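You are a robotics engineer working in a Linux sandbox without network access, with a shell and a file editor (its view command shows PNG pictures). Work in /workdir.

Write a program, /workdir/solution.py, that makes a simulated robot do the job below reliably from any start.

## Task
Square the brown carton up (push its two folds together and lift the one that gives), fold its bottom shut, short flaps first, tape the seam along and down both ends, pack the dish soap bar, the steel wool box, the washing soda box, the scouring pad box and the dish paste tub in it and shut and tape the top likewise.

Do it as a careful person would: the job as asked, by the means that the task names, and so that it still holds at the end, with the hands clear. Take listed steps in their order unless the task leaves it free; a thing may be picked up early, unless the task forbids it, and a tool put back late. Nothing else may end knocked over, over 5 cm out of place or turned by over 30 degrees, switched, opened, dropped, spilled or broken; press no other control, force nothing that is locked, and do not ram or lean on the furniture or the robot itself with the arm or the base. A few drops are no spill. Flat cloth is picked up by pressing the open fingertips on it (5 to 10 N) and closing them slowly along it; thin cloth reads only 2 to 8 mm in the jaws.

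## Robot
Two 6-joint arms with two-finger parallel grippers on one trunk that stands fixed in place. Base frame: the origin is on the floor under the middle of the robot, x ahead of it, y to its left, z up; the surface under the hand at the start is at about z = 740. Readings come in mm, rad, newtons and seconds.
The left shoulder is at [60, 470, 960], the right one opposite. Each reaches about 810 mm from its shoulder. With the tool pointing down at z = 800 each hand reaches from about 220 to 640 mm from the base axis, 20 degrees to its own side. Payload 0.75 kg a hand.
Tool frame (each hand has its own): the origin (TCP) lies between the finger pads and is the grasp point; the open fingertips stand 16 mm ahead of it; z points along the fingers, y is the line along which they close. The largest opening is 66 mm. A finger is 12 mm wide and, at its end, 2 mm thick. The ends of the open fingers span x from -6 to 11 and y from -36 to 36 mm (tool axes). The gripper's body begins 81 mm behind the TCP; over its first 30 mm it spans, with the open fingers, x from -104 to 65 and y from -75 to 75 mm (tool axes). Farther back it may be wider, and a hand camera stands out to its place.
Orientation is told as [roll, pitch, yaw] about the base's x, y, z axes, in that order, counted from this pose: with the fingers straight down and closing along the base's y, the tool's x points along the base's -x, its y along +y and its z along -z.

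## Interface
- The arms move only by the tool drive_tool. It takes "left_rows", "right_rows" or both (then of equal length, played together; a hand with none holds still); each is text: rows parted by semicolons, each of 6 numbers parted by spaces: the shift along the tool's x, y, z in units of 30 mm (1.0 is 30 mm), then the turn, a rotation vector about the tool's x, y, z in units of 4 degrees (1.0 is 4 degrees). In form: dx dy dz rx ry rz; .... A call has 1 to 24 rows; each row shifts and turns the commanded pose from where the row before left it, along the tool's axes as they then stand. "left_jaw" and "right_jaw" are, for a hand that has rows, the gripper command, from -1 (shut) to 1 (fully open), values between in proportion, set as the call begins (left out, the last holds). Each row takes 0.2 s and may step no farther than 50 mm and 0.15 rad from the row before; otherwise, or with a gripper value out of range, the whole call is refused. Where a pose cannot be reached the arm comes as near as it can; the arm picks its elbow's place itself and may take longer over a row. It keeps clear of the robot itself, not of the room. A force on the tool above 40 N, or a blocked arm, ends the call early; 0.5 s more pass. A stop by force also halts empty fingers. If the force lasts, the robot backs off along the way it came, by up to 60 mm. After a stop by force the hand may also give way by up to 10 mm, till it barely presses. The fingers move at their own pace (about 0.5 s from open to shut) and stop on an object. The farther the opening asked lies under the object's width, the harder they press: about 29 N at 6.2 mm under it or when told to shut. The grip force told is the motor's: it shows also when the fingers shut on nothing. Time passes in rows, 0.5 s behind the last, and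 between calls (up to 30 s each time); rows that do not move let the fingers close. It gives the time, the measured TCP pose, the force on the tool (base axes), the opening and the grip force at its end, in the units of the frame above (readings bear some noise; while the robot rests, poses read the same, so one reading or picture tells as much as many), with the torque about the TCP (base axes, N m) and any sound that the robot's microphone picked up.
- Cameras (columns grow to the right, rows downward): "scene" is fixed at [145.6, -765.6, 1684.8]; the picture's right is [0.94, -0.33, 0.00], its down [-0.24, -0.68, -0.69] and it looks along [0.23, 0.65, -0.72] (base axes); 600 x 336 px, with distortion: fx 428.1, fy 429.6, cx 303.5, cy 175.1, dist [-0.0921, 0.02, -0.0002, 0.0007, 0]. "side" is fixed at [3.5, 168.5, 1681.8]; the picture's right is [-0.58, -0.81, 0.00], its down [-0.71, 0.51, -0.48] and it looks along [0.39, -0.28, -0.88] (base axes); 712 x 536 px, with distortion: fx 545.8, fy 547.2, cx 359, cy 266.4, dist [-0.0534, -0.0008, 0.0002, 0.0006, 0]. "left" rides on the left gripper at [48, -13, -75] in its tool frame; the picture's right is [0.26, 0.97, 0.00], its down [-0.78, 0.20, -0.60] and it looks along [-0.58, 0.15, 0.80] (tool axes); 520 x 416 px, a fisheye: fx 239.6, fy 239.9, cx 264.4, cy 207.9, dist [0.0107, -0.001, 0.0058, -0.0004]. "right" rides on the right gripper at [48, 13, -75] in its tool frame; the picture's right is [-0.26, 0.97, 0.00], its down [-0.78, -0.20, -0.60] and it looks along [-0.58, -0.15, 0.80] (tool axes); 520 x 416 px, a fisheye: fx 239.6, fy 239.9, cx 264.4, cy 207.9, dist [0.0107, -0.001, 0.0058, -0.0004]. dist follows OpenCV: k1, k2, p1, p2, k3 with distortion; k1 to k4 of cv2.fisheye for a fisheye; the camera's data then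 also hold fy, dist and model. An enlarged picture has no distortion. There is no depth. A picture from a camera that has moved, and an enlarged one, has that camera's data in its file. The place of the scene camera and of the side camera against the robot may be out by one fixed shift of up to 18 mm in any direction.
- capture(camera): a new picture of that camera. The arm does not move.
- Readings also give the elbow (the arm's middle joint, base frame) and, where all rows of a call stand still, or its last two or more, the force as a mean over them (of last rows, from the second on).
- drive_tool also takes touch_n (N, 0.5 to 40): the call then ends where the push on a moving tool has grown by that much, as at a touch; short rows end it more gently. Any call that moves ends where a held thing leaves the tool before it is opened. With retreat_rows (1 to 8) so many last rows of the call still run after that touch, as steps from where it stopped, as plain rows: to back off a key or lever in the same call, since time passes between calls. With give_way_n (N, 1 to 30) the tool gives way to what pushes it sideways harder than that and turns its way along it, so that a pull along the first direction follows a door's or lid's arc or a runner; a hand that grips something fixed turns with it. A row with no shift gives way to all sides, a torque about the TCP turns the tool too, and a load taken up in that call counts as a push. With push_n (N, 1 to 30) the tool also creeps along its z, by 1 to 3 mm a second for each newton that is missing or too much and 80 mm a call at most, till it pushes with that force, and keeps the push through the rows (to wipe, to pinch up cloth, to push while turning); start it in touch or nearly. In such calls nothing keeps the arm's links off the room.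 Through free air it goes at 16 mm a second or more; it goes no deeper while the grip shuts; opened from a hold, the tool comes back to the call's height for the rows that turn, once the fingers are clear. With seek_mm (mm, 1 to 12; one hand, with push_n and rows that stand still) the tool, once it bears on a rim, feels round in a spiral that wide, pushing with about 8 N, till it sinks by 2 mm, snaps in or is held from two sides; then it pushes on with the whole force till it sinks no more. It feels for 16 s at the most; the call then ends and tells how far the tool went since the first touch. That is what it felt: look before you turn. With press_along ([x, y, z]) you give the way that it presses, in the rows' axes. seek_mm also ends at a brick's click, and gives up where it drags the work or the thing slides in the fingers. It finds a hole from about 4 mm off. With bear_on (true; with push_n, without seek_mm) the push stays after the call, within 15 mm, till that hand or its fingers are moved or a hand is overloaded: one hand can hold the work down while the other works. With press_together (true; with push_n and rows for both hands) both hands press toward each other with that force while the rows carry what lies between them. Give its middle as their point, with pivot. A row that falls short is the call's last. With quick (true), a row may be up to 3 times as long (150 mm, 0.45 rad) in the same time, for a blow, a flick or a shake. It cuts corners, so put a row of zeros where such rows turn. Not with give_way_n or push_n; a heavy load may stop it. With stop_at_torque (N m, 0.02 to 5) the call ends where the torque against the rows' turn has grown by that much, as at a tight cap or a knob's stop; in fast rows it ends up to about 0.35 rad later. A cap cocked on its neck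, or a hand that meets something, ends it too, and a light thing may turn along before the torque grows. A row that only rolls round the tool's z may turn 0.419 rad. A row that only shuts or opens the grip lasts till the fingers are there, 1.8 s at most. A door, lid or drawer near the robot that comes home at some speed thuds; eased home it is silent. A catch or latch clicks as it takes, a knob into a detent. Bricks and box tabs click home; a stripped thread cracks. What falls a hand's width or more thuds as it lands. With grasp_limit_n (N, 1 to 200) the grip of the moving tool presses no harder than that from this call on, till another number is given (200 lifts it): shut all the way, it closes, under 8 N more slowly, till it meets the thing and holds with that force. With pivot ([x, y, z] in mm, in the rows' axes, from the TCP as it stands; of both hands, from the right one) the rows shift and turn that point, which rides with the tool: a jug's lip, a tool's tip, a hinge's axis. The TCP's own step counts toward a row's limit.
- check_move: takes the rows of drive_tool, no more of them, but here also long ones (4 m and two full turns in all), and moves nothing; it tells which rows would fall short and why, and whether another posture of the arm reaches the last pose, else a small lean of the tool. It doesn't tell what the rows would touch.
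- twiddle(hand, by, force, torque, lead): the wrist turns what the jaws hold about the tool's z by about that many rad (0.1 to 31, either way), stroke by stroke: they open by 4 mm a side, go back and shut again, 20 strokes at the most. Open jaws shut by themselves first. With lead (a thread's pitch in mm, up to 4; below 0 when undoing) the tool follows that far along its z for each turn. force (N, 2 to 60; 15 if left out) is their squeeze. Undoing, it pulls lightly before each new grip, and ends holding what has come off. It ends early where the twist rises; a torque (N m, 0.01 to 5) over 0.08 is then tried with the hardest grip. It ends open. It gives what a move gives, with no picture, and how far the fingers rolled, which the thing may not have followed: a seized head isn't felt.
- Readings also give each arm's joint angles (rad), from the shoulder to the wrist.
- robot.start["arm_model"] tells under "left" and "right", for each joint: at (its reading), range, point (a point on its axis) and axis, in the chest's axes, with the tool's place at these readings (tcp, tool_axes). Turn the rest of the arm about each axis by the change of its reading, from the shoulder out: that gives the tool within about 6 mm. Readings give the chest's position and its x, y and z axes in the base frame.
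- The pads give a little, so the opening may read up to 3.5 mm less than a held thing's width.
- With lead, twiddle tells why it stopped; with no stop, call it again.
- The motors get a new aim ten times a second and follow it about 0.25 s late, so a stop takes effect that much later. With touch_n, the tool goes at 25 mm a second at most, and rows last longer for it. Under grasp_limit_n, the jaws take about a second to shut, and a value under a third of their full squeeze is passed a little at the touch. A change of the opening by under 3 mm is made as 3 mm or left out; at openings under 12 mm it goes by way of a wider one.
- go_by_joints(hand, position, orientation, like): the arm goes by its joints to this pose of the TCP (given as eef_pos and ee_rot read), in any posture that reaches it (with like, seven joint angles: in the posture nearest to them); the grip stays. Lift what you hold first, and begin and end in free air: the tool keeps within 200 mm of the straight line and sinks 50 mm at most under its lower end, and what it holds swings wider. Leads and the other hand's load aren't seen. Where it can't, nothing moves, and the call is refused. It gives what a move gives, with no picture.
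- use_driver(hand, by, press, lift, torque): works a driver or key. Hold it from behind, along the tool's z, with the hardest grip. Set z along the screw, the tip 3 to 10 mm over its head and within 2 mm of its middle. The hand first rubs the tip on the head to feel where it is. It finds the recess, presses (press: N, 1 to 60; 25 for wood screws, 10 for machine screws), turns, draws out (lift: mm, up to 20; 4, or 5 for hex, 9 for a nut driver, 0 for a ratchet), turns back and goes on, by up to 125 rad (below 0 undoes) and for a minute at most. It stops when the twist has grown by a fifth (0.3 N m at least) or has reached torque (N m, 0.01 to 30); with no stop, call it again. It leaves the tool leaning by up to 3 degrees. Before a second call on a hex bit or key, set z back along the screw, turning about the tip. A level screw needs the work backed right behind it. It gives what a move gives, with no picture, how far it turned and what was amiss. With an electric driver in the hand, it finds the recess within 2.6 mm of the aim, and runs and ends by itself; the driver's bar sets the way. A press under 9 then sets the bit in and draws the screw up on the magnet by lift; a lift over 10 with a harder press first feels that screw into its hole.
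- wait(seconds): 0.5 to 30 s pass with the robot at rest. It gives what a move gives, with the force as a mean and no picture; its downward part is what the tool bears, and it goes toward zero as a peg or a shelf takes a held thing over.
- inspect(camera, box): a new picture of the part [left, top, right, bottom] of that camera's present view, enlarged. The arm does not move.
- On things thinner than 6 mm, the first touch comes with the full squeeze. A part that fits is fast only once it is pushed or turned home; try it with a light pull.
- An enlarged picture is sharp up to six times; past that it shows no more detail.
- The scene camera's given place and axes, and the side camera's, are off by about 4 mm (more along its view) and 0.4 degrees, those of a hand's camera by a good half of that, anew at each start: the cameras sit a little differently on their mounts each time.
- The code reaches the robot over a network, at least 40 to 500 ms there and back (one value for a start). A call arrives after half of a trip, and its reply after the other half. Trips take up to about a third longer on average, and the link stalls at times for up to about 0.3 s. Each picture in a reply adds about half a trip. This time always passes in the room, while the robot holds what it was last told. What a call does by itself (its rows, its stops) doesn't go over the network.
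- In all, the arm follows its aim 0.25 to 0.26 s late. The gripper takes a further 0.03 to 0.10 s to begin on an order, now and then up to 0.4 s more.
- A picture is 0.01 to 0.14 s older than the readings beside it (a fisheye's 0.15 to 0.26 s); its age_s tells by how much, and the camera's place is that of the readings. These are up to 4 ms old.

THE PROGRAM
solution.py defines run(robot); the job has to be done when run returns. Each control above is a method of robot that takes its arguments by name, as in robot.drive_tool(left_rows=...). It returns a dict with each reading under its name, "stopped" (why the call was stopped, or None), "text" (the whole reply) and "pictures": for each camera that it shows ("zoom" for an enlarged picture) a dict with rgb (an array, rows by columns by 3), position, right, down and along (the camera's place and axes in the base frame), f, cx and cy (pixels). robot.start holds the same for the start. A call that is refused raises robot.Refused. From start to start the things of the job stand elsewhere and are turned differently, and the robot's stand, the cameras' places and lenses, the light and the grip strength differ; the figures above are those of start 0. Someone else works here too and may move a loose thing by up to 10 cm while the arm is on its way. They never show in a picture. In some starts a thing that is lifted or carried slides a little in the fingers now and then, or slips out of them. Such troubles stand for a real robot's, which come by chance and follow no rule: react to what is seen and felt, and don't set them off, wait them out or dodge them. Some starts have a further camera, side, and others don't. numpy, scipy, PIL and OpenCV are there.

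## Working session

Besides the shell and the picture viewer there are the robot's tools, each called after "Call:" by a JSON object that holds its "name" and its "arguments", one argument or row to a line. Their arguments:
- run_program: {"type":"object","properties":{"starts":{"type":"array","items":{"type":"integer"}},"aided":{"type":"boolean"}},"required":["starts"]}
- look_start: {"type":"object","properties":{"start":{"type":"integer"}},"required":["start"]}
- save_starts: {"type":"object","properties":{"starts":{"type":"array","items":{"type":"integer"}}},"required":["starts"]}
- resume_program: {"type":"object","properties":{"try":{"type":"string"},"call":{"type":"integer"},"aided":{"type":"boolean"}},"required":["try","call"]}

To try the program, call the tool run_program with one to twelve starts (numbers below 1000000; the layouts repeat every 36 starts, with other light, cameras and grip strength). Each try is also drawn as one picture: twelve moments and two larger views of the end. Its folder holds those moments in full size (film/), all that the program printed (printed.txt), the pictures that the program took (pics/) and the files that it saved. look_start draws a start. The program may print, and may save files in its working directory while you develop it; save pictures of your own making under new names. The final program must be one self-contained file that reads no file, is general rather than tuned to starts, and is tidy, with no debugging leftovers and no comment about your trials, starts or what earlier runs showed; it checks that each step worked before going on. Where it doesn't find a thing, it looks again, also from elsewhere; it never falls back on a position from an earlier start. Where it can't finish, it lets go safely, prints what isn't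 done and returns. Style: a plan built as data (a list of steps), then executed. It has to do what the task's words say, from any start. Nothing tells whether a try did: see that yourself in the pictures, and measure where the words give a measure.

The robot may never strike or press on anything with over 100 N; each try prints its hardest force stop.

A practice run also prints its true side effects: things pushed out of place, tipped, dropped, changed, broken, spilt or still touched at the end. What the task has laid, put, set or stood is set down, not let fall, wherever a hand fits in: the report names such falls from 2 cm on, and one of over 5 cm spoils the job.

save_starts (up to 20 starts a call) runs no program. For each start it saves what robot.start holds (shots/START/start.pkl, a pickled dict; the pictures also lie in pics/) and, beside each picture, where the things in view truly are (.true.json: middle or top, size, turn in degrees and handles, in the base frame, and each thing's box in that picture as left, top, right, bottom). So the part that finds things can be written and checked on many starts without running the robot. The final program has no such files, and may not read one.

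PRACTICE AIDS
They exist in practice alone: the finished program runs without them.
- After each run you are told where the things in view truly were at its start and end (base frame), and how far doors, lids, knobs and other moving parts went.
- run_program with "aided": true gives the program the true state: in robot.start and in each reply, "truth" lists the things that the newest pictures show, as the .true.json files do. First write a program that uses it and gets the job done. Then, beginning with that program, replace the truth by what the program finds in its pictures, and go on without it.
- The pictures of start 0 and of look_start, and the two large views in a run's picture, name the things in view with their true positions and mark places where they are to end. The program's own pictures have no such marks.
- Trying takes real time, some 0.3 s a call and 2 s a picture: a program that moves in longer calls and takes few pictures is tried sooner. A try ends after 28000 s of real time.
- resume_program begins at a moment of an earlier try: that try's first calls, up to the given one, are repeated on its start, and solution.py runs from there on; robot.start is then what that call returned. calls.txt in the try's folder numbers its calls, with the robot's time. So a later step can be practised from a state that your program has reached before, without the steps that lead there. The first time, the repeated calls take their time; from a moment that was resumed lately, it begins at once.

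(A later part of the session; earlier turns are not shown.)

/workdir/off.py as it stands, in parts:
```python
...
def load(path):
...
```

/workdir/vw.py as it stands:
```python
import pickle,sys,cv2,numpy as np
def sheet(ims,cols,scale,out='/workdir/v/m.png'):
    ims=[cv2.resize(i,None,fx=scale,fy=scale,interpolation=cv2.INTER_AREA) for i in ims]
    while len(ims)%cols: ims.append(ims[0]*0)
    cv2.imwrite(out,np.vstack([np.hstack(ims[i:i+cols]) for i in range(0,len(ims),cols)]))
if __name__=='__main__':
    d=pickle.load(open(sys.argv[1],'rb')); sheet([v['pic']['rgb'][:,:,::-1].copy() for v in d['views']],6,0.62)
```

```bash
cd /workdir && cat src/m_job.py build.py devtail.py truth_eyes.py
```

```text
# ---------------------------------------------------------------- the job

HALF_LENGTH, HALF_WIDTH, HALF_HEIGHT = 103.5, 73.5, 120.5   # of the squared carton, outside, with its flaps out
PLUS_EDGE, MINUS_EDGE = vec(9, 0, 16), vec(-3, 0, 16)  # the two corners of a fingertip
SIDES = {"left": 1, "right": -1}
PARKED = {hand: way(vec(300, 340 * side, 1010), pointing(-30 * side, 70)) for hand, side in SIDES.items()}


# The lying gun is a Spot at the middle of its roll, headed toward its roller.
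GUN_TAIL, END_GRIP, MID_GRIP, HANDLE_SIDE = -189, -165, -113, -25.5
HANGING = vec(530, -210, 1060)


def on_handle(gun, s, dip, lift=0):
    return way(gun.at(s, HANDLE_SIDE, 767 + lift), pointing(gun.yaw, dip))


class Job:
    def __init__(self, robot):
        self.rig = Rig(robot)
        self.eyes = Eyes(self.rig)
        self.box = self.station = self.gun = self.gun_home = self.held = None

    def both(self, stages, **options):
        """Run both hands through stages, each a function from a hand's side (1 left, -1 right) to its waypoint."""
        return self.rig.move(**{hand: [stage(side) for stage in stages] for hand, side in SIDES.items()}, **options)

    def park(self, *hands):
        self.rig.move(**{hand: [PARKED[hand]] for hand in hands or HANDS})

    def survey(self):
        self.park()
        self.eyes.survey()
        self.box = self.eyes.flat_carton()
        self.station = vec(375, np.clip(self.eyes.goods_edge() + 150, 30, 105), 0)
        self.gun = self.gun_home = self.eyes.gun()

    def line_up(self):
        """Slide the flat carton, under two fingertips, to where both hands can get at its folds."""
        goal = Spot(vec(408, self.eyes.table_left - 202), 90)
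        for _ in range(4):
            if self.box.near(goal, 8, 3):
                return
            start = self.box

            def press(share, z, newtons=0):
                spot = start.toward(goal, share)
                slide = 3 * unit(goal.centre - start.centre) * (0 < share) * (0 < newtons)
                return lambda side: way(spot.at(side * 95, 0, z), pointing(-50 * side, 62), slide - newtons * Z)

            self.both([press(0, 900), press(0, 775)], jaws={"left": 0, "right": 0})
            self.both([press(0, 752), press(0, 748, 8)], step=10, hold=1)
            self.both([press(share, 748, 8) for share in np.linspace(0.1, 1, 6)], step=10, hold=2)
            self.both([press(1, 760), press(1, 900)], step=20)
            self.park()
            self.box = self.eyes.flat_carton(goal)
        raise Trouble("the flat carton could not be lined up")

    def square_up(self):
        """Push the folds together, lift the one that gives, and bend the creases past square so that they stay."""
        rig, flat = self.rig, self.box

        def leaning(degrees):
            return tool_frame(flat.along * sin(degrees) - Z * cos(degrees), flat.across)

        def left(s, lift=0, lean=22):
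            return way(flat.at(s, 0, TABLE + 12 * sin(lean) - 3 + lift), leaning(-lean), point=PLUS_EDGE)

        def right(s, lift=0):
            return way(flat.at(s, 0, TABLE + 12 * sin(26) - 3 + lift), leaning(26), point=MINUS_EDGE)

        def raised(angle, down):
            """Both hands with the short walls at that angle, while the carton slides to the right."""
            s = 167 - 60 * min(1, (angle - 15) / 70)
            foot = flat.at(s, 0, TABLE + 3.5)
            corner = flat.at(s - 200 - 142 * cos(angle), 0, TABLE + 3.5 + 142 * sin(angle))
            bite = np.interp(angle, [15, 45, 90], [12, 8, 5])
            return (left(s - bite, 0, np.interp(angle, [35, 75], [22, 42])),
                    way(corner + bite * unit(foot - corner) - down * Z, leaning(np.interp(angle, [35, 90], [26, 35])),
                        point=MINUS_EDGE))

        def on_top(angle, down):
            return way(flat.at(-47 - 140 * cos(angle), 0, TABLE + 7 + 140 * sin(angle) - down), leaning(-28),
                       point=MINUS_EDGE)

        rig.move([left(180, 160), left(180, 60)], [right(-178, 160), right(-178, 60)], jaws={"left": 50, "right": 50})
        rig.move([left(180)], [right(-178)], step=10, hold=1)
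        rig.move([left(160)], [right(-163)], step=5, hold=1)
        rig.move([left(156), left(153)], [right(-159, 20), right(-154, 32)], step=5, hold=1)
        self.note("opened")
        stages = [raised(angle, np.interp(angle, [70, 88], [0, 18])) for angle in (20, 28, 36, 44, 52, 60, 68, 76, 82, 88)]
        rig.move(*zip(*stages), step=8)
        rig.go("right", raised(90, 30)[1], step=8)
        self.note("up")
        foot = rig.aim("left")
        rig.go("left", shifted(foot, 40 * flat.along + 15 * Z), shifted(foot, 150 * flat.along + 100 * Z), step=15)
        rig.go("left", way(flat.at(240, 0, 960), leaning(-28)), on_top(96, -60), on_top(96, -10))
        rig.go("left", on_top(96, 22), step=8)
        corner = raised(94, 0)[1]
        rig.go("right", shifted(corner, -12 * Z), shifted(corner, 25 * Z - 15 * flat.along), step=8)
        rig.go("right", shifted(corner, 110 * Z - 160 * flat.along))
        self.note("handed over")
        rig.go("left", *[on_top(*stage) for stage in ((100, 22), (110, 20), (116, 18), (124, 14), (132, 11), (138, 10))], step=6)
        self.note("over")
        rig.wait(12)
        rig.go("left", *[on_top(*stage) for stage in ((130, 4), (120, 2), (110, 0), (100, -4), (94, -10), (100, -30))], step=8)
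        rig.go("left", on_top(120, -110))
        self.park()
        self.box = self.eyes.tube(Spot(flat.at(5, 0, 0), flat.yaw))

    def stand_bottom_up(self):
        """Pinch the upper bottom flap of the lying tube, and swing it up till the tube stands at the station."""
        rig, start, goal = self.rig, self.box, Spot(self.station, 90)
        aside = np.clip(60 - start.centre[1], -40, 20)

        def pinching(share, lift=0, back=0):
            spot, rolled = start.toward(goal, share), 90 * share
            swung = turn(spot.along, rolled)
            middle = spot.at(0, 0, TABLE + HALF_WIDTH * cos(rolled) + HALF_HEIGHT * sin(rolled) + lift)
            dip = 20 * (1 - share)
            R = swung @ tool_frame(heading(spot.yaw - 118) * cos(dip) - Z * sin(dip), Z)
            return way(middle + swung @ (aside * spot.along + 96 * spot.across + 71.75 * Z) - back * R[:, 2], R)

        rig.go("left", shifted(pinching(0, 0, 50), 110 * Z), pinching(0, 0, 45), jaw=36)
        rig.settle("left")
        rig.go("left", pinching(0), step=10)
        rig.settle("left")
        rig.grip("left", 0)
        self.note("pinched")
        rig.go("left", pinching(0, 18), *[pinching(share, 18) for share in np.linspace(0.1, 1, 10)], step=14, spin=5)
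        self.note("swung")
        rig.go("left", pinching(1, 4), pinching(1, -4), step=6, hold=1)
        self.note("down")
        rig.grip("left", 36)
        rig.go("left", pinching(1, 50, 15), step=15)
        self.park("left")
        self.box = self.eyes.standing(goal)

    def fold_short_flaps(self, hinge):
        rig, box = self.rig, self.box

        def pushing(angle, bite=0, newtons=0, reach=36):
            def stage(side):
                out, lean = side * box.along, np.interp(angle, [60, 120], [25, 10])
                normal = out * cos(angle) + Z * sin(angle)
                place = box.at(side * 101.75, 0, hinge) + reach * (Z * cos(angle) - out * sin(angle)) + (3 - bite) * normal
                return way(place, tool_frame(-Z * cos(lean) - out * sin(lean), box.along), -newtons * normal)
            return stage

        self.both([pushing(0, -30, reach=110), pushing(0, -15)], jaws={"left": 0, "right": 0})
        rig.settle(*HANDS)
        self.both([pushing(0), pushing(15, 0, 3), pushing(30, 0, 4)], step=8, hold=1)
        self.note("30")
        self.both([pushing(angle, 0, 4) for angle in (45, 60, 75, 90)], step=8, hold=1)
        self.note("90")
        self.both([pushing(angle, 0, 4) for angle in (105, 120, 135)] + [pushing(140, 4, 10)], step=8, hold=1)
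        self.note("over")
        rig.wait(12)
        self.both([pushing(angle, -4) for angle in (120, 100, 80)] + [pushing(70, -90)], step=10)
        self.park()
        self.box = self.eyes.standing(box)

    def turn_by_flap(self, hinge, yaw):
        """Turn the standing carton on the spot by its near long flap."""
        rig, start, goal = self.rig, self.box, Spot(self.station, yaw)

        def pinching(share, z):
            spot = start.toward(goal, share)
            return way(spot.at(0, 71.75, hinge + z), tool_frame(0.45 * spot.along - Z, spot.across))

        rig.go("right", pinching(0, 95), jaw=36)
        rig.settle("right")
        rig.go("right", pinching(0, 40), step=15)
        rig.settle("right")
        rig.grip("right", 0)
        rig.go("right", *[pinching(share, 40) for share in np.linspace(0.1, 1, 10)], hold=1)
        rig.settle("right")
        self.box = goal
        self.note("turned")

    def fold_long_flaps(self, hinge):
        """The left hand folds the far flap while the right steadies the carton; it ends up holding both flaps down."""
        rig, lane = self.rig, self.lane()

        def pushing(hand, angle, bite=0, newtons=0, reach=42):
            out = SIDES[hand] * lane.across
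            normal = out * cos(angle) + Z * sin(angle)
            place = (lane.at(5 + 35 * SIDES[hand], 0, hinge) + 71.75 * out + reach * (Z * cos(angle) - out * sin(angle))
                     + (3 - bite) * normal)
            R = self.on_lid(0, 0, 0)[1] if hand == "left" else pointing(lane.yaw + 90, 45)
            return way(place, R, -newtons * normal)

        def fold(hand):
            rig.go(hand, pushing(hand, 0, -50, reach=110), pushing(hand, 0, -15), jaw=0)
            rig.settle(hand)
            rig.go(hand, pushing(hand, 0), *[pushing(hand, angle, 0, 5) for angle in (15, 30, 45, 60, 75)],
                   pushing(hand, 90, 0, 20 if hand == "left" else 12), step=8, hold=1)
            self.note(hand + " folded")

        p, R, _ = rig.aim("right")
        rig.go("right", way(p + R @ TIP - 2 * Z, R, -10 * Z), hold=1)
        fold("left")
        rig.go("right", way(p + R @ TIP, R), jaw=36, hold=2)
        rig.shift("right", -60 * R[:, 2])
        fold("right")
        rig.go("left", self.on_lid(40, 30, hinge + 7), self.on_lid(42, -9, hinge + 9), self.on_lid(42, -9, hinge + 2, 16),
               step=8, hold=1)
        rig.go("right", pushing("right", 90, -14), pushing("right", 60, -90), step=15)
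        self.note("held")

    def lane(self):
        """The carton's seam, headed the way the tape is laid."""
        return Spot(self.box.centre, self.box.yaw - 180)

    def on_lid(self, s, t, z, newtons=0):
        lane = self.lane()
        return way(lane.at(s, t, z), on_edge(lane.yaw - 80, 45, -1), -newtons * Z)

    def draw_gun_nearer(self):
        """Where the right hand cannot get round the handle, the left drags the gun by its hub."""
        rig, shoulder = self.rig, self.rig.arms["right"].shoulder

        def beyond(gun):
            return np.hypot(*(gun.at(GUN_TAIL, HANDLE_SIDE, 0) - shoulder)[:2]) - 705

        for _ in range(3):
            gun = goal = self.gun
            offset = at_height(gun.centre - rig.arms["left"].shoulder, 0)
            touch = gun.at(0, 0, 797) - unit(offset) * np.clip(np.linalg.norm(offset) - 730, 0, 28)
            R = on_edge(bearing(offset), 46)
            if beyond(gun) < 15 or not rig.arms["left"].reaches(way(touch, R), 588):
                return
            while beyond(goal) > 0:
                goal = Spot(goal.centre - (vec(4, 1, 0) if goal.centre[0] > 610 else 4 * Y), goal.yaw)
            slide = goal.centre - gun.centre
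            rig.go("left", way(touch + 110 * Z - 60 * unit(offset), R), way(touch + 25 * Z, R), jaw=0)
            rig.settle("left")
            rig.go("left", way(touch + 3 * Z, R), way(touch - 2 * Z, R, -7 * Z), step=6, hold=1)
            rig.go("left", way(touch - 2 * Z + slide, R, 4 * unit(slide) - 7 * Z), step=6, hold=1)
            rig.go("left", way(touch + slide + 20 * Z, R), way(touch + slide + 110 * Z - 60 * unit(offset), R), step=15)
            self.park("left")
            self.gun = self.eyes.gun()

    def swing_handle(self, yaw):
        """Hook a finger round the end of the handle and swing the gun about its roll."""
        rig, gun = self.rig, self.gun

        def hooked(angle, slack=0, lift=0):
            corner = Spot(gun.centre, angle).at(GUN_TAIL, HANDLE_SIDE - 10, 772 + lift)
            for ease in np.linspace(0, 1, 11):
                azimuth, dip = min(angle, 62) - 24 * ease, 48 - 16 * ease
                waypoint = way(corner + 12 * heading(azimuth) + (31 - slack) * heading(azimuth + 90), pointing(azimuth, dip))
                if rig.arms["right"].reaches(waypoint, 572 + 16 * ease):
                    break
            return waypoint

        rig.go("right", shifted(hooked(gun.yaw, 10), vec(-40, -40, 110)), hooked(gun.yaw, 10, 35), jaw=66)
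        rig.settle("right")
        rig.go("right", hooked(gun.yaw, 10), step=10)
        self.note("hooked", at=gun.at(-60, 0, 780))
        rig.go("right", *[hooked(angle) for angle in np.linspace(gun.yaw, yaw, 6)], step=8, hold=1)
        self.note("swung", at=gun.at(-60, 0, 780))
        rig.go("right", hooked(yaw, 15), hooked(yaw, 15, 90), step=20)

    def take_handle(self, s, dip):
        rig = self.rig
        rig.go("right", shifted(on_handle(self.gun, s, dip), 100 * Z - 40 * self.gun.along), on_handle(self.gun, s, dip, 35), jaw=56)
        rig.settle("right")
        rig.go("right", on_handle(self.gun, s, dip), step=10)
        rig.settle("right")
        rig.grip("right", 0)
        self.note("gripped", at=self.gun.at(-60, 0, 780))

    def let_handle_go(self):
        rig = self.rig
        p, R, _ = rig.aim("right")
        rig.go("right", (p, R, NO_PUSH), jaw=56, hold=2)
        rig.go("right", (p + 45 * Z - 15 * R[:, 2], R, NO_PUSH), (p + 120 * Z - 60 * R[:, 2], R, NO_PUSH), step=20)

    def slide_gun(self, goal):
        """Take the gun by the end of its handle and slide it over the table."""
        start = self.gun
        self.take_handle(END_GRIP, self.handle_dip(start, END_GRIP))
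        stages = [start.toward(goal, share) for share in np.linspace(0.25, 1, 4)]
        self.rig.go("right", *[on_handle(gun, END_GRIP, self.handle_dip(gun, END_GRIP), 2) for gun in stages],
                    step=8, spin=3, hold=1)
        self.let_handle_go()

    def handle_dip(self, gun, s):
        """The steepest dip at which the right hand reaches that place on the handle, if any."""
        return next((dip for dip in range(48, 35, -2) if self.rig.arms["right"].reaches(on_handle(gun, s, dip), 580)), None)

    def lay_gun_ready(self):
        """Bring the gun to lie so that the right hand can take the middle of its handle."""
        arm = self.rig.arms["right"]
        for _ in range(6):
            gun = self.gun = self.eyes.gun()
            if gun.yaw < 72 and arm.reaches(on_handle(gun, MID_GRIP, 47), 578):
                return
            if gun.yaw < 72 and self.handle_dip(gun, END_GRIP):
                goal = gun
                while not arm.reaches(on_handle(goal, MID_GRIP, 47), 566):
                    goal = Spot(goal.at(-4, 0, 0), goal.yaw)
                self.slide_gun(goal)
            else:
                self.swing_handle(min(62, gun.yaw - 8))
            self.park("right")
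        raise Trouble("the tape gun could not be brought within reach")

    def take_gun(self):
        """Lift the gun by its handle and let it swing plumb between the fingers."""
        rig = self.rig
        self.lay_gun_ready()
        self.take_handle(MID_GRIP, 47)
        grip = self.gun.at(MID_GRIP, HANDLE_SIDE, 0)
        rig.go("right", way(grip + 880 * Z, pointing(self.gun.yaw, 47), 3 * Z),
               way(grip + 990 * Z - 20 * self.gun.along, pointing(self.gun.yaw - 5, 42), 5 * Z),
               way(HANGING, pointing(50, 24), 5 * Z), step=10, spin=3, hold=3)
        self.note("lifted", at=HANGING - 100 * Z)
        rig.grip("right", 0, grasp_limit_n=14)
        rig.wait(1.5)
        rig.grip("right", 0, grasp_limit_n=200)
        self.note("plumb", at=HANGING - 100 * Z)
        self.held = self.eyes.gun_in_hand()

    def note(self, tag, **where):
        pass


PLAN = [
    ("look the table over", Job.survey),
    ("line the flat carton up", Job.line_up),
    ("draw the tape gun nearer", Job.draw_gun_nearer),
    ("square the carton up", Job.square_up),
    ("stand it bottom up", Job.stand_bottom_up),
    ("fold the short bottom flaps", Job.fold_short_flaps, 908),
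    ("lay the tape gun ready", Job.lay_gun_ready),
    ("turn the carton", Job.turn_by_flap, 912, 145),
    ("fold the long bottom flaps", Job.fold_long_flaps, 912),
    ("take the tape gun", Job.take_gun),
]
import sys,glob,argparse
ap=argparse.ArgumentParser(); ap.add_argument('mode',nargs='?',default='dev'); ap.add_argument('-r'); ap.add_argument('-u',type=int,default=99); ap.add_argument('-f',type=int); ap.add_argument('-t',action='store_true'); ap.add_argument('-q',action='store_true'); ap.add_argument('-x'); ap.add_argument('-c',default='side')
a=ap.parse_args()
s=''.join(open(f).read() for f in sorted(glob.glob('/workdir/src/*.py')))
if a.mode=='dev':
    r=None
    if a.r: t,c=a.r.split(':'); r=glob.glob(f'/workdir/runs/{t}*/state_{c}.pkl')[0]
    s+=f'\nRESUME={r!r}; UNTIL={a.u}; FIRST={a.f}; TRUTH={a.t}; NOTES={not a.q}; EXTRA={a.x!r}; DEVCAM={a.c!r}\n'+open('/workdir/devtail.py').read()
else:
    import re
    s=re.sub(r'\n *self\.note\(.*\)(?=\n)','',s); s=re.sub(r'\n    def note\(self.*\n        pass\n','',s)
open('/workdir/solution.py','w').write(s); compile(s,'solution.py','exec'); print(len(s.split('\n')),'lines')


# ================================================================ DEV TAIL
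import pickle, json, glob, traceback
np.set_printoptions(precision=1, suppress=True, linewidth=200)
import sys; sys.path.insert(0, '/workdir')
CAL20 = {'left': np.radians([-.9, .5, -.5, 2.2, -.3, -3.4]), 'right': np.radians([.3, .1, 0, -.5, -.3, .2])}
_call = Rig.call
def call(s, name, **k):
    try:
        r = _call(s, name, **k)
    except s.robot.Refused as e:
        print('  REFUSED', name, e); raise
    s.n = getattr(s, 'n', 0) + 1
    if r.get('truth'): s.truth = r['truth']
    ex = [l for l in r['text'].split('\n') if not l.startswith(('t:', 'left_', 'right_', 'chest', 'left joints', 'right joints', 'truth', 'stops so far')) and 'of its own' not in l and l != 'taken' and l.strip()]
    if ex: print(f'  [{s.n}]', ' | '.join(ex)[:400])
    return r
Rig.call = call
_play = Rig.play
def play(s, rows, jaws, options):
    for h, rs in rows.items():
        a = s.arms[h]; Q = np.array([a.aim_q] + [r[1] for r in rs]); far = max(a.stretch(*r[0][:2]) for r in rs); room = min(a.room(q) for q in Q[1:]); m = abs(Q[1:, 4]).min(); dq = abs(np.diff(Q, axis=0)).max()
        near = min(np.hypot(*(r[0][0] - a.hand * r[0][1][:, 2] - a.shoulder)[:2]) for r in rs)
        if near < 200 or far > 585 or room < 0.03 or m < 0.15 or dq > 0.45: print(f'  IKWARN #{getattr(s,"n",0)+1} {h} near {near:.0f} far {far:.0f} room {room:.2f} q4 {m:.2f} dq {dq:.2f}', np.round(min(Q[1:], key=a.room), 2).tolist())
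    return _play(s, rows, jaws, options)
Rig.play = play
def _proj(c, P):
    import lib; return lib.project(c, P)
def zoomat(rig, cam, P, size, name=None):
    c = rig.cams[cam]; uv = _proj(c, np.array([P]))[0]; d = (np.array(P) - c['position']) @ c['along']; H, W = c['rgb'].shape[:2]
    w = min(W, max(size * c['f'] / d, W / 6)); h = w * H / W; x = np.clip(uv[0] - w / 2, 0, W - w); y = np.clip(uv[1] - h / 2, 0, H - h)
    r = rig.call('inspect', camera=cam, box=[int(v) for v in (x, y, x + w, y + h)]); cv2.imwrite(f'{rig.n:03d}_{name or cam}.png', r['pictures']['zoom']['rgb'][:, :, ::-1])
    return {t['name'].replace('brown carton ', ''): t for t in r.get('truth') or []}
def angles_of(T):
    nm = lambda n: ''.join({'left': 'L', 'right': 'R', 'front': 'F', 'back': 'K', 'top': 't', 'bottom': 'b', 'wall': 'w', 'flap': ''}[w] for w in n.split())
    return ' '.join(f"{nm(n)}={t['now']:.0f}" for n, t in sorted(T.items(), key=lambda x: x[0].split()[-2:][0] * ('flap' in x[0]) + x[0]) if 'now' in t and (abs(t['now']) > 2.5))
def true_box(T):
    c = lambda n: np.array(T[n]['centre']) if n in T else None
    F, K, L, R = c('brown carton'), c('back wall'), c('left wall'), c('right wall')
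    if L is not None and R is not None: mid = (L + R) / 2
    elif F is not None and K is not None: mid = (F + K) / 2
    else: return None
    yaw = T['brown carton']['yaw'] if 'brown carton' in T else bearing(L - R)
    return mid, (yaw - 30) % 180 + 30
def note(job, tag, size=560, at=None, cam=None):
    rig = job.rig
    if not NOTES: return
    T = zoomat(rig, cam or DEVCAM, job.box.at(0, 0, 850) if at is None else at, size, 'n_' + tag.replace(' ', '_')); b = true_box(T)
    print(f'#{rig.n} {tag}:', *[f"{h[0]}{rig.tip(h)} d{rig.pose(h)[0]-rig.aim(h)[0]} F{rig.force(h).round()}" for h in HANDS if np.linalg.norm(rig.aim(h)[0] - PARKED[h][0]) > 1], angles_of(T), *([f'box{b[0]} {b[1]:.0f} tilt{T.get("brown carton",{}).get("tilt")}'] if b else []))
    return T
Job.note = note
exec(open('/workdir/truth_eyes.py').read())
def dump(job, index):
    rig = job.rig
    pickle.dump(dict(index=index, job={k: v for k, v in job.__dict__.items() if k not in ('rig', 'eyes')}, rig={k: v for k, v in rig.__dict__.items() if k not in ('robot',)},
                     eyes={k: v for k, v in job.eyes.__dict__.items() if k != 'rig'}), open(f'state_{rig.n}.pkl', 'wb'))
class _U(pickle.Unpickler):
    def find_class(s, m, n): return globals()[n] if n in globals() and isinstance(globals()[n], type) and not m.startswith('numpy') else super().find_class(m, n)
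import types
_m = types.ModuleType('devsol'); sys.modules['devsol'] = _m
for _n, _c in list(globals().items()):
    if isinstance(_c, type) and _c.__module__ == Rig.__module__ and _c is not Rig: _c.__module__ = 'devsol'; setattr(_m, _n, _c)
def run(robot):
    first = 0
    if RESUME:
        st = _U(open(RESUME, 'rb')).load(); first = st['index']
        job = Job.__new__(Job); job.rig = Rig.__new__(Rig); job.eyes = Eyes.__new__(Eyes)
        job.__dict__.update(st['job']); job.rig.__dict__.update(st['rig']); job.eyes.__dict__.update(st['eyes']); job.rig.robot = robot; job.eyes.rig = job.rig
        if 'left_eef_pos' in robot.start: job.rig.now = robot.start
    else:
        job = Job(robot); job.rig.n = 0; job.rig.cams = dict(robot.start['pictures'])
    if FIRST is not None: first = FIRST
    if EXTRA: return exec(open(EXTRA).read(), dict(globals(), job=job, rig=job.rig))
    for index, (label, action, *arguments) in enumerate(PLAN):
        if index < first: continue
        if index > UNTIL: break
        try:
            action(job, *arguments)
        except Trouble as e:
            print('TROUBLE in', label, ':', e); break
        dump(job, index + 1); print(f'== {index} {label} done at call {job.rig.n} t={job.rig.now["t"]:.0f}')
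class TruthEyes:
    def __init__(s, rig): s.rig = rig
    def survey(s):
        for h in HANDS:
            a = s.rig.arms[h]; a.offset = CAL20[h]; a.aim_q = a.aim_q + a.offset; a.aim = a.forward(a.aim_q)
        s.table_left, s.table_near = 225, 270
    def goods_edge(s): return -215
    def parts(s, P, size=600):
        T = zoomat(s.rig, 'side', P, size)
        if true_box(T) is None or 'brown carton' not in T: T.update(zoomat(s.rig, 'scene', P, size))
        return T
    def flat_carton(s, guess=None):
        t = s.parts(vec(420, 0, 745))['brown carton']; yaw = t['yaw'] + 180; sp = Spot(vec(*t['centre']) - 70 * heading(yaw), yaw); print('   flat', sp.centre, sp.yaw); return sp
    def tube(s, guess):
        T = s.parts(guess.at(0, 0, 830)); c, yaw = true_box(T); print('   box', c, yaw, 'tilt', T['brown carton']['tilt'], angles_of(T)); return Spot(c, yaw)
    standing = tube
    def find(s, name, P):
        for cam, size in (('side', 380), ('scene', 380), ('side', 250), ('scene', 250)):
            T = zoomat(s.rig, cam, P, size)
            if name in T: return T[name]
        raise Trouble('no ' + name)
    def gun(s):
        g = s.find('red tape gun', vec(690, 0, 780)); sp = Spot(g['centre'], g['yaw'] % 180); sp = Spot(sp.at(34.4, 9.5, 0), sp.yaw); print('   gun', sp.centre, sp.yaw, g['tilt']); return sp
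    def gun_in_hand(s):
        p, R = s.rig.pose('right'); g = s.find('red tape gun', p - 80 * Z); c = vec(*g['centre']); e = unit(vec(*g['handles'][0]) - c)
        W = unit(np.cross(e, R[:, 1])); V1 = np.cross(W, e); U = e * cos(9.66) + V1 * sin(9.66); V = np.cross(W, U); ro = c - 142 * U - 51.5 * V; G = R.T @ np.c_[U, V, W]
        print(f'   held: al {np.degrees(np.arctan2(G[0,0], -G[2,0])):.1f} pry {np.degrees(np.arcsin(G[1,0])):.1f} U {np.degrees(U)} roller {R.T @ (ro - p)} tip uvw {(p + R @ TIP - ro) @ np.c_[U, V, W]} world {ro}')
        return R.T @ (ro - p), G
if TRUTH: Eyes = TruthEyes
```

```bash
cd /workdir && cat off.py x.py /tmp/t7.py; ls /tmp/*.py; cat runs/045_start20/solution.py
```

```text
import pickle,glob,time,sys
for f in sorted(glob.glob('/workdir/src/*.py')): exec(compile(open(f).read(),f,'exec'))
np.set_printoptions(precision=1,suppress=True,linewidth=190)
from vw import sheet
def load(path):
    d=pickle.load(open(path,'rb')); arms={h:Arm(h,d['start']) for h in HANDS}; V=[]
    class Fake(Rig):
        def __init__(s): s.arms=arms
    rig=Fake()
    for v in d['views']:
        rig.now=v['now']; w=View(arms[v['hand']],rig.angles(v['hand']),v['pic']); w.tag=v['tag']; w.way=v.get('way'); w.tc=w.table_colour(); V.append(w)
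    for h in HANDS:
        t=np.median([w.tc[0] for w in V if w.arm.name==h and w.tc],axis=0)
        for w in V:
            if w.arm.name==h: w.balance(t,w.tc[1] if w.tc else 180)
    return d,arms,V
def draw(view,things,base=None):
    im=cv2.resize(view.lens['rgb'][:,:,::-1] if base is None else base,None,fx=2,fy=2,interpolation=cv2.INTER_CUBIC)
    for solids,col in things:
        pairs,shares,out=outline(solids,view.eye,6); P=view.project(between(corners_of(solids),pairs,shares))
        for p in P: cv2.circle(im,tuple(np.int32(np.clip(p*2+.5,-99,9999)*8)),8,(255,0,255),-1,cv2.LINE_AA,3)
        m,_=match(view,solids,col,3)
        for p in m[2]: cv2.circle(im,tuple(np.int32((p*2+.5)*8)),6,(255,0,0),-1,cv2.LINE_AA,3)
    return im
def looking(target, azimuth, dip, distance, roll=0, hand='left'):
    R = pointing(azimuth, dip) @ about_z(np.radians(roll)) @ about_y(np.radians(12))
    eye = target - distance * pointing(azimuth, dip)[:, 2]
    return way(eye, R, point=vec(48, -13 * SIDES[hand], -75))
V=[]; TR={}
def snap(h,tag):
    r=rig.call('capture',camera=h); V.append(dict(tag=tag,hand=h,pic=r['pictures'][h],now={k:v for k,v in rig.now.items() if k.startswith(h)},way=rig.arms[h].way.copy()))
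    for t in r.get('truth') or []: TR[t['name']]=t
job.park()
T=vec(420,40,745)
for h,sd in SIDES.items():
    rad=bearing(T-rig.arms[h].shoulder)
    for az,dip,d,roll in ((0,68,380,0),(38*sd,58,360,0),(0,48,330,0),(-38*sd,58,360,0),(-10*sd,62,340,75),(0,55,240,0),(0,62,340,-75)):
        rig.go(h,looking(T,rad+az,dip,d,roll,h),jaw=66,hold=2); snap(h,'carton')
    G=vec(660,20,770); rad=bearing(G-rig.arms[h].shoulder)
    for az,dip,d in ((0,50,330),(20*sd*-1,42,230)):
        rig.go(h,looking(G,rad+az,dip,d,0,h),hold=2); snap(h,'gun')
    if h=='right':
        for P,az,dip,d in ((vec(500,-220,760),30,68,380),(vec(400,-220,760),20,72,230),(vec(620,-220,760),30,58,230),(vec(500,-220,760),75,50,260)):
            rig.go(h,looking(P,az,dip,d,0,h),hold=2); snap(h,'items')
    job.park(h)
pickle.dump(dict(views=V,truth=TR,start={k:v for k,v in rig.robot.start.items() if k!='pictures'}),open('views.pkl','wb'))
exec(open('/workdir/off.py').read())
from lay import truth
CAL=pickle.load(open('/tmp/cal.pkl','rb')); ims=[]
_col=View.coloured
def col(s,c):
    if c=='thing':
        if c not in s.maps: s.maps[c]=1-_col(s,'table')
        return s.maps[c]
    return _col(s,c)
View.coloured=col
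for s in (20,41,24,87):
    d,arms,V=load(f'runs/062_start{s}/views.pkl'); T=truth(s); T.update(d['truth'])
    for h in HANDS: arms[h].set_errors(CAL[s][0][h])
    for w in V: w.locate()
    t=T['brown carton']; yaw=t['yaw']+180; gauge=np.r_[CAL[s][1][0][:2]-(vec(*t['centre'])-70*heading(yaw))[:2],0]
    W=[w for w in V if w.arm.name=='right']; th=[]
    xs,ys=np.arange(230,800,5.),np.arange(-480,200,5.); G=np.stack(np.meshgrid(xs,ys,762,indexing='ij'),-1)[:,:,0]
    for g in GOODS:
        m=np.array([w.share(g.colour,G) for w in W]); m=(np.nansum(m,0)/(np.isfinite(m).sum(0)+1)).astype(np.float32); r=cv2.GaussianBlur(m,(0,0),3)-cv2.GaussianBlur(m,(0,0),9)*1.3
        t=T[g.name]; tp=np.r_[t['centre'][:2],t['yaw']]+gauge; line=''
        for k in range(3):
            i,j=np.unravel_index(r.argmax(),r.shape); pk=r.max(); c=G[i,j]; r[np.hypot(G[...,0]-c[0],G[...,1]-c[1])<50]=-1
            line+=f' [{pk:.2f} d{np.linalg.norm(c[:2]-tp[:2]):.0f}]'
        near=sorted(W,key=lambda w:np.linalg.norm(w.eye-np.r_[tp[:2],760]))[:5]
        for c in (g.colours,'thing'):
            p,sc=search(near,g.shape(),c,np.r_[tp[:2]+8,90],20,[0] if g.is_round else range(-90,90,15),5)
            p,ag,n=refine(near,lambda v:placed(g.shape(),v),c,p,vec(10,10,15)); e=p-tp; e[2]=0 if g.is_round else wrap(e[2],180); line+=f' | {sc:.2f} {e} {ag:.2f} {n}'
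        print(s,g.name[-8:],line); th.append((placed(g.shape(),p),'thing'))
    ims.append(draw(V[19],th)[:560,200:840]);ims.append(draw(V[13],th)[:560,:640])
sheet(ims,4,0.75)
/tmp/c.py
/tmp/g.py
/tmp/g2.py
/tmp/s.py
/tmp/t1.py
/tmp/t2.py
/tmp/t3.py
/tmp/t4.py
/tmp/t5.py
/tmp/t6.py
/tmp/t7.py
import sys; sys.path.insert(0,'/workdir')
from dev import *
def run(robot):
    b=resume(robot,'/workdir/runs/041_start20/state_162.pkl'); V=(400,0,900)
    c=A(400,0,912); d=az(-31); n=np.cross(Z,d); b.zoomat('side',b.pose('right')[0]-A(0,0,120),450); gm=gunfix(b)
    def G(s,z,lean,fs=0,fz=0):
        P=c+s*d+z*Z; p,R=gunat(gm,P,d,lean); f=fs*d+fz*Z; com=P+(R@gm[1])@A(125,50,0)
        return p,R,A(0,0,6)+f,(np.cross(P-p,f)+np.cross(com-p,5*Z))/1000
    def look(tag='',cam='scene'):
        p,R=b.pose('right'); b.zoomat(cam,p+R@gm[0]+60*Z,400); g=gunfix(b)
        if g: e=p+R@g[0]-c; print(f'#{b.n}',tag,'s,t,z',A(e@d,e@n,e[2]),'Fr',b.F('right'),'Mw',round(b.M('right')@n,2),'dp',b.pose('right')[0]-b.aim['right'][0])
    p,R=b.aim['right']
    b.path(right=[(p+A(-20,20,110),R,A(0,0,5)),G(-60,60,5),G(-145,40,5),G(-140,-55,5)],step=15,ang=3,hold=2)
    b.path(right=[G(-120,-55,5),G(-108,-55,5,6)],step=5,hold=2); look('touch')
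    b.path(right=[G(-108,0,5,6,2),G(-108,14,5,4,2)],step=5,hold=1); look('corner')
    b.path(right=[G(-100,18,6,3,0),G(-85,16,8,2,-3)],step=4,hold=1); look('on')
    b.path(right=[G(-70,14,10,2,-7),G(-30,14,10,2,-7)],step=5,hold=1); look('half')
    RL=T_(-110,35); L=lambda s,t,z,f=0:(*tipat(c+s*d+t*n+(z+2)*Z,RL,-Z),-f*Z)
    b.path(left=[L(42,-10,6),L(30,45,6),L(30,48,0,18)],step=10,hold=1); look('left moved'); b.angles()
    b.path(right=[G(30,14,30,2,-7),G(85,14,50,2,-7)],step=6,ang=3,hold=1); look('far','side'); b.angles()
    b.dump()
    b.path(right=[G(103,12,58,0,-5),G(112,6,62,-2,-4),G(112,-4,65,-5,-2)],step=4,ang=3,hold=1); look('corner2','side')
    b.path(right=[G(108,-15,65,-6,-2),G(108,-55,65,-6,-2)],step=5,hold=1); look('down','side'); b.angles()
    b.dump()
    b.path(right=[G(112,-55,50,-4)],step=5,ang=3,hold=1); look('50','side')
    b.path(right=[G(120,-55,35,-3)],step=5,ang=3,hold=1); look('35','side')
    b.path(right=[G(150,-55,25)],step=5,ang=3,hold=1); look('off','side')
    b.path(right=[G(170,30,10)],step=15,ang=3)
    b.path(left=[L(30,48,20),L(0,170,100)],step=15)
    b.zoomat('side',c,300); b.zoomat('scene',c,300); b.angles(); b.dump()
```

View /workdir/v/m.png

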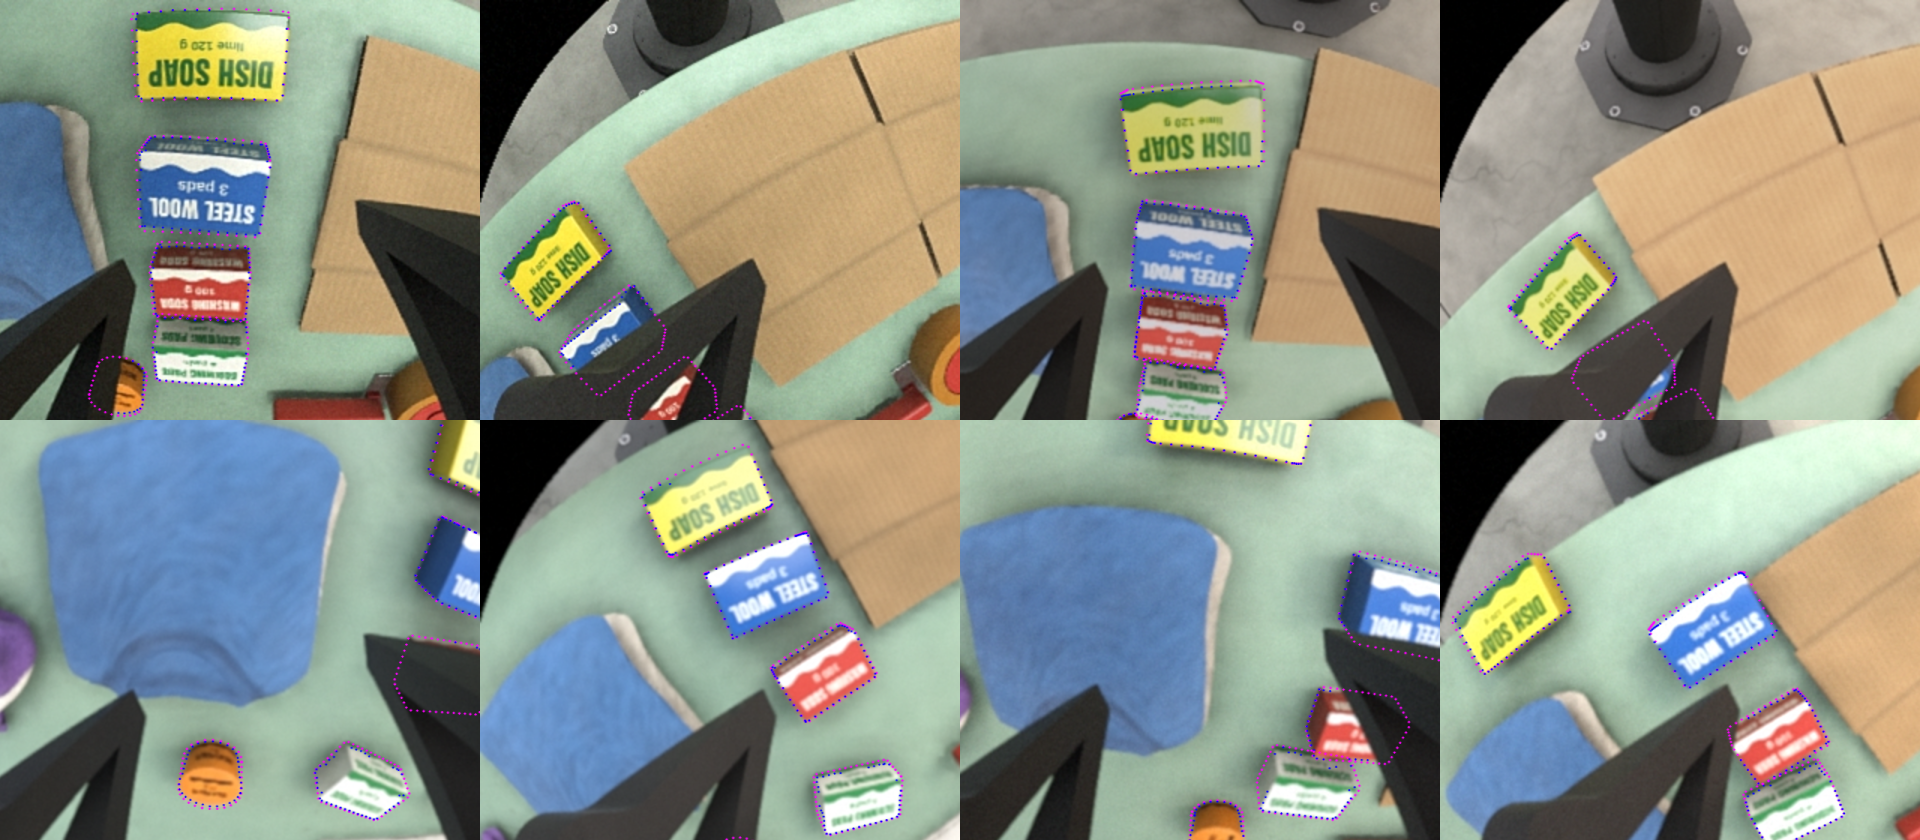

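```bash
cd /workdir && cat /tmp/t5.py; echo ------; cat /tmp/t6.py; echo -----; cat /tmp/t4.py; cat lay.py vw.py mont.py; python3 -c "
import pickle; L=pickle.load(open('layouts.pkl','rb')); print(type(L)); print(L[20] if isinstance(L,(list,dict)) else L)"
```

```text
exec(open('/workdir/off.py').read())
np.set_printoptions(precision=2)
D=pickle.load(open('/tmp/D.pkl','rb')); arms=[Arm(h,D[0]['start']) for h in HANDS]; L0=(arms[0].upper,arms[0].fore,arms[0].hand)
F=corners_of(lying_carton(2))*[1,1+.6/120,1]; G=corners_of(lying_gun()); G[:48,2]+=.7; m=G[48:].mean(0); G[48:]=m+[2.4,-.6,0]+(G[48:]-m)*(1+vec(1.7,-.5,-2)/vec(62,10,20))
N=26
def res(d,x,keep):
    C=[Spot(x[-6:-4],x[-4]).place(F),Spot(x[-3:-1],x[-1]).place(G)]; out=[]
    for i,v in enumerate(d['M']):
        if i not in keep: continue
        a=arms[v['h']]; k=x[N*v['h']:N*v['h']+N]; a.upper,a.fore=L0[0]+k[15],L0[1]+k[16]; p,R,pts,ax=a.chain(v['q'])
        com=p-110*R[:,2]; tq=(np.cross(com-pts,-Z)*ax).sum(1)/500
        p,R=a.forward(v['q']+k[:6]+np.r_[0,k[17:19],-.014,-.014,0]*tq+k[21:24]@np.eye(6)[[0,3,5]]*v['q']); T=rot_exp(np.r_[k[19:21],0]); p=a.shoulder+T@(p-a.shoulder); R=T@R
        w=View.__new__(View); w.lens=dict(v['lens'],f=v['lens']['f']*(1+k[24]),fy=v['lens']['fy']*(1+k[24])); w.eye=p+R@(v['seat']+k[9:12])+k[12:15]; w.axes=R@rot_exp(k[6:9])@v['facing']
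        out.append(np.concatenate([misses(w,cc,m) for cc,m in zip(C,v['m'])]))
    return out
def fit(name,**on):
    e=np.zeros(N-12)
    for k,(i,j) in dict(base=(0,3),bz=(2,3),link=(3,5),flex=(5,7),tilt=(7,9),gain=(9,12),f=(12,13)).items():
        if k in on: e[i:j]=on[k]
    sc=np.r_[np.tile(np.r_[CALIBRATION_SPREAD,e],2),np.tile([30,30,10],2)]+1e-7; out=[]; cost=[]; P=[]
    for d in D:
        for keep in (set(range(22)),{i for i,v in enumerate(d['M']) if v['tag']=='carton'}):
            pr=np.r_[np.zeros(2*N),d['true']]; x=pr.copy(); x[:12]=d['cal'][:12]; x[N:N+12]=d['cal'][12:]
            for _ in range(2): x=adjust(lambda x:np.concatenate(res(d,x,keep)),x,sc,.7,pr)
            if len(keep)==22: cost.append(np.log1p((np.concatenate(res(d,x,keep))/.7)**2).mean()); P.append(x)
            else: out.append(np.mean([np.median(abs(r)) for r in res(d,x,set(range(22))-keep) if len(r)>20]))
    print(name,'cost',np.round(cost,3).tolist(),'held-out',np.array(out),'xerr',np.array([x[-6]-d['true'][0] for x,d in zip(P,D)]))
    if name[0]=='*':
        for x in P: print('    ',*[np.round((x[h*N+12:h*N+N]*np.r_[[1]*5,[1000]*9])[e>0],1) for h in (0,1)])
fit('plain'); fit('bz',bz=4); fit('*base',base=4); fit('*link',link=3,bz=4); fit('flex',flex=.01,bz=4); fit('tilt',tilt=.01,bz=4); fit('gain',gain=.01,bz=4); fit('f',f=.01,bz=4); fit('*all',base=4,link=2,flex=.01,tilt=.005,gain=.005,f=.005)
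------
exec(open('/workdir/off.py').read())
from lay import truth
ims=[]; out={}
for s in (20,41,24,87):
    d,arms,V=load(f'runs/062_start{s}/views.pkl'); T=truth(s); T.update(d['truth'])
    flat=lying_carton(2); t=T['brown carton']; yaw=t['yaw']+180; cp=np.r_[(vec(*t['centre'])-70*heading(yaw))[:2],yaw]; g=T['red tape gun']; gp=np.r_[Spot(g['centre'],g['yaw']).at(34.4,9.5,0)[:2],g['yaw']]
    P,ag=calibrate(V,arms,[(flat,'card',cp),(lying_gun(),'red',gp)]); out[s]=({h:arms[h].errors for h in HANDS},P)
    for h in HANDS:
        W=[w for w in V if w.arm.name==h]; a=arms[h]; print(s,h,a.base_shift,a.seat_shift,np.degrees(a.errors[6:8]))
        im=np.max([w.lens['rgb'] for w in W],axis=0)[:,:,::-1]; im=cv2.resize(np.clip(im*1.5,0,255).astype(np.uint8),None,fx=4,fy=4,interpolation=cv2.INTER_CUBIC); w=W[0]; p,R=a.true_pose(w.angles); tiles=[]
        for y in (-33,33):
            Q=p+np.array([(9,y,16),(-3,y,16)])@R.T; w.locate(); uv=w.project(Q); e=a.errors; z=e.copy(); z[11:]=0; a.set_errors(z); w.locate(); u0=w.project(Q); a.set_errors(e)
            for u in uv: cv2.circle(im,tuple(np.int32(u*4+1.5)),3,(255,0,255),-1)
            for u in u0: cv2.circle(im,tuple(np.int32(u*4+1.5)),3,(0,200,0),-1)
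            c=np.int32(u0.mean(0)*4); tiles.append(im[c[1]-110:c[1]+110,c[0]-110:c[0]+110])
        ims+=tiles
pickle.dump(out,open('/tmp/cal.pkl','wb')); sheet(ims,8,1)
-----
exec(open('/workdir/off.py').read())
np.set_printoptions(precision=2)
D=pickle.load(open('/tmp/D.pkl','rb')); arms=[Arm(h,D[0]['start']) for h in HANDS]
F0=corners_of(lying_carton(2)); G0=corners_of(lying_gun())
names='f1 f2 f3 f4 f5 b0 b1 b2 b3 b4 b5 px cs ct cz hubr hubz hs ht hz hl hw hh'.split()
def res(d,x,c,ex,per=False):
    F=F0*[1+c[12]/170,1+c[13]/120,1]+[0,0,c[14]]; G=G0.copy(); G[:48,:2]*=1+c[15]/37.5; G[:48,2]+=c[16]; m=G[48:].mean(0); G[48:]=m+c[17:20]+(G[48:]-m)*(1+c[20:23]/vec(62,10,20))
    C=[Spot(x[24:26],x[26]).place(F),Spot(x[27:29],x[29]).place(G)]; out=[]
    for v in d['M']:
        a=arms[v['h']]; p,R,pts,ax=a.chain(v['q']); k=x[12*v['h']:12*v['h']+12]
        com=p-110*R[:,2]+10*R[:,0]*-1; tq=(np.cross(com-pts,-Z)*ax).sum(1)/500
        dq=k[:6]+np.r_[0,c[:5]]*tq+c[5:11]*v['way']; e=ex[12*v['h']:12*v['h']+12]
        dq=dq+e[:6]*np.r_[v['way'][0],tq[1:]]
        p,R=a.forward(v['q']+dq); w=View.__new__(View); w.lens=v['lens']; w.eye=p+R@(v['seat']+k[9:12])+e[6:9]; w.axes=R@rot_exp(k[6:9])@v['facing']
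        out.append(np.concatenate([misses(w,cc,m)+c[11] for cc,m in zip(C,v['m'])]))
    return out if per else np.concatenate(out)
def fit(cs,es,free):
    n=54; sc=np.r_[np.tile(np.r_[np.tile(CALIBRATION_SPREAD,2),np.tile([30,30,10] if free else [.5,.5,.4],2),np.tile(es,2)],4),cs]+1e-7
    pr=np.r_[np.concatenate([np.r_[np.zeros(24),d['true'],np.zeros(24)] for d in D]),np.zeros(len(cs))]; x=pr.copy()
    for i,d in enumerate(D): x[i*n:i*n+24]=d['cal']
    for it in range(3):
        H=np.eye(len(x)); g=(x-pr)/sc; R=[]
        for i,d in enumerate(D):
            f=lambda x:res(d,x[i*n:i*n+30],x[4*n:],x[i*n+30:i*n+n]); r=f(x); R.append(r); idx=[j for j in list(range(i*n,i*n+n))+list(range(4*n,len(x))) if sc[j]>1e-6]
            J=np.array([(f(x+np.eye(len(x))[j]*sc[j]/1000)-r)*1000 for j in idx]).T; w=1/((3 if it==0 and not free else .7)**2+r**2)/4
            H[np.ix_(idx,idx)]+=J.T*w@J; g[idx]+=J.T*w@r
        x=x-np.linalg.solve(H,g)*sc
    R=[res(d,x[i*n:i*n+30],x[4*n:],x[i*n+30:i*n+n]) for i,d in enumerate(D)]
    print('  med %.3f'%np.median(abs(np.concatenate(R))),{k:round(float(v*(1000 if j<11 else 1)),1) for j,(k,v) in enumerate(zip(names,x[4*n:])) if cs[j]>0})
    for i,d in enumerate(D): print('    err',np.round(x[i*n+24:i*n+30]-d['true'],1),'dq',np.round(np.degrees(x[i*n:i*n+6]),1),np.round(x[i*n+9:i*n+12],1),np.round(np.degrees(x[i*n+12:i*n+18]),1),np.round(x[i*n+21:i*n+24],1),*([np.round(x[i*n+30:i*n+n]*np.tile([1000]*6+[1]*6,2))[[0,1,2,3,4,5,6,7,8,12,13,14,15,16,17,18,19,20]].astype(int)] if np.any(es) else []))
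    return x
z=np.zeros; sh=np.r_[1,[3]*11]
print('shape'); fit(np.r_[z(11),sh],z(12),True)
print('+flex+backlash'); fit(np.r_[[.03]*11,sh],z(12),True)
print('+base shift'); fit(np.r_[[.03]*11,sh],np.r_[z(6),4,4,4,z(3)],False)
print('+own flex'); fit(np.r_[[.03]*11,sh],np.r_[[.01]*6,z(6)],True)
import sys,json,glob,pickle
from lib import *
def truth(s):
    T={}
    for f in glob.glob(f'shots/{s}/**/*.true.json',recursive=True):
        d=json.load(open(f)); d=d if isinstance(d,list) else d.get('things',d)
        for t in d: T[t['name']]=t
    if 'brown carton' not in T:
        k=T['brown carton back wall']; d=A(*k['pivot'][:2])-A(*k['centre'][:2]); d=unit(d)
        ax=A(*k['axis'][:2]); d=unit(A(-ax[1],ax[0]))*np.sign(A(-ax[1],ax[0])@d)
        T['brown carton']={'centre':list(A(*k['centre'][:2])-140*d)+[742],'yaw':np.degrees(np.arctan2(d[1],d[0]))}
    return T
if __name__=='__main__':
    ims=[]
    for s in map(int,sys.argv[1:]):
        st=pickle.load(open(f'shots/{s}/start.pkl','rb')); P=st['pictures']; c=P.get('side',P['scene']); T=truth(s)
        res=2.4; x1=900; y1=400
        im=topview(c,740,130,x1,-450,y1,res)[:,:,::-1].copy()
        px=lambda p:(int((y1-p[1])/res),int((x1-p[0])/res))
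        def rect(c,yaw,a0,a1,b0,b1,col):
            R=Rz(yaw)[:2,:2]; cv2.polylines(im,[np.array([px(A(*c[:2])+R@A(a,b)) for a,b in((a0,b0),(a1,b0),(a1,b1),(a0,b1))])],True,col,1)
        t=T['brown carton']; rect(t['centre'],t['yaw'],-100,240,-121,121,(255,255,0))
        for n,t in T.items():
            if any(k in n for k in('soap','wool','soda','pad','tub','gun')): rect(t['centre'],t['yaw'],-t['size'][0]/2,t['size'][0]/2,-t['size'][1]/2,t['size'][1]/2,(0,0,255))
        cv2.line(im,px((130,0)),px((900,0)),(255,255,255),1); cv2.line(im,px((400,400)),px((400,-450)),(255,255,255),1)
        cv2.putText(im,str(s),(4,18),0,0.7,(0,255,255),2); ims.append(im)
    cv2.imwrite('v/m.png',np.vstack([np.hstack(ims[i:i+4]) for i in range(0,len(ims),4)]))
import pickle,sys,cv2,numpy as np
def sheet(ims,cols,scale,out='/workdir/v/m.png'):
    ims=[cv2.resize(i,None,fx=scale,fy=scale,interpolation=cv2.INTER_AREA) for i in ims]
    while len(ims)%cols: ims.append(ims[0]*0)
    cv2.imwrite(out,np.vstack([np.hstack(ims[i:i+cols]) for i in range(0,len(ims),cols)]))
if __name__=='__main__':
    d=pickle.load(open(sys.argv[1],'rb')); sheet([v['pic']['rgb'][:,:,::-1].copy() for v in d['views']],6,0.62)
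import sys, cv2, numpy as np
def mont(files, cols, out, scale=1.0, labels=None):
    ims=[cv2.imread(f) if isinstance(f,str) else f for f in files]
    h=max(i.shape[0] for i in ims); w=max(i.shape[1] for i in ims)
    rows=(len(ims)+cols-1)//cols
    M=np.zeros((rows*h,cols*w,3),np.uint8)
    for k,i in enumerate(ims):
        i=i.copy()
        if labels: cv2.putText(i,str(labels[k]),(5,20),cv2.FONT_HERSHEY_SIMPLEX,0.7,(0,255,255),2)
        M[k//cols*h:k//cols*h+i.shape[0],k%cols*w:k%cols*w+i.shape[1]]=i
    if scale!=1: M=cv2.resize(M,None,fx=scale,fy=scale,interpolation=cv2.INTER_AREA if scale<1 else cv2.INTER_CUBIC)
    cv2.imwrite(out,M)
if __name__=='__main__':
    fs=sys.argv[4:]
    mont(fs,int(sys.argv[2]),sys.argv[1],float(sys.argv[3]),[f.split('/')[-1][:-4] for f in fs])
<class 'dict'>
{'hub': array([635.,  14.]), 'items': {'dish soap bar': [344.0, -255.0], 'steel wool box': [425.0, -255.0], 'washing soda box': [506.0, -255.0], 'scouring pad box': [587.0, -255.0], 'dish paste tub': [650.0, -343.0]}}
```

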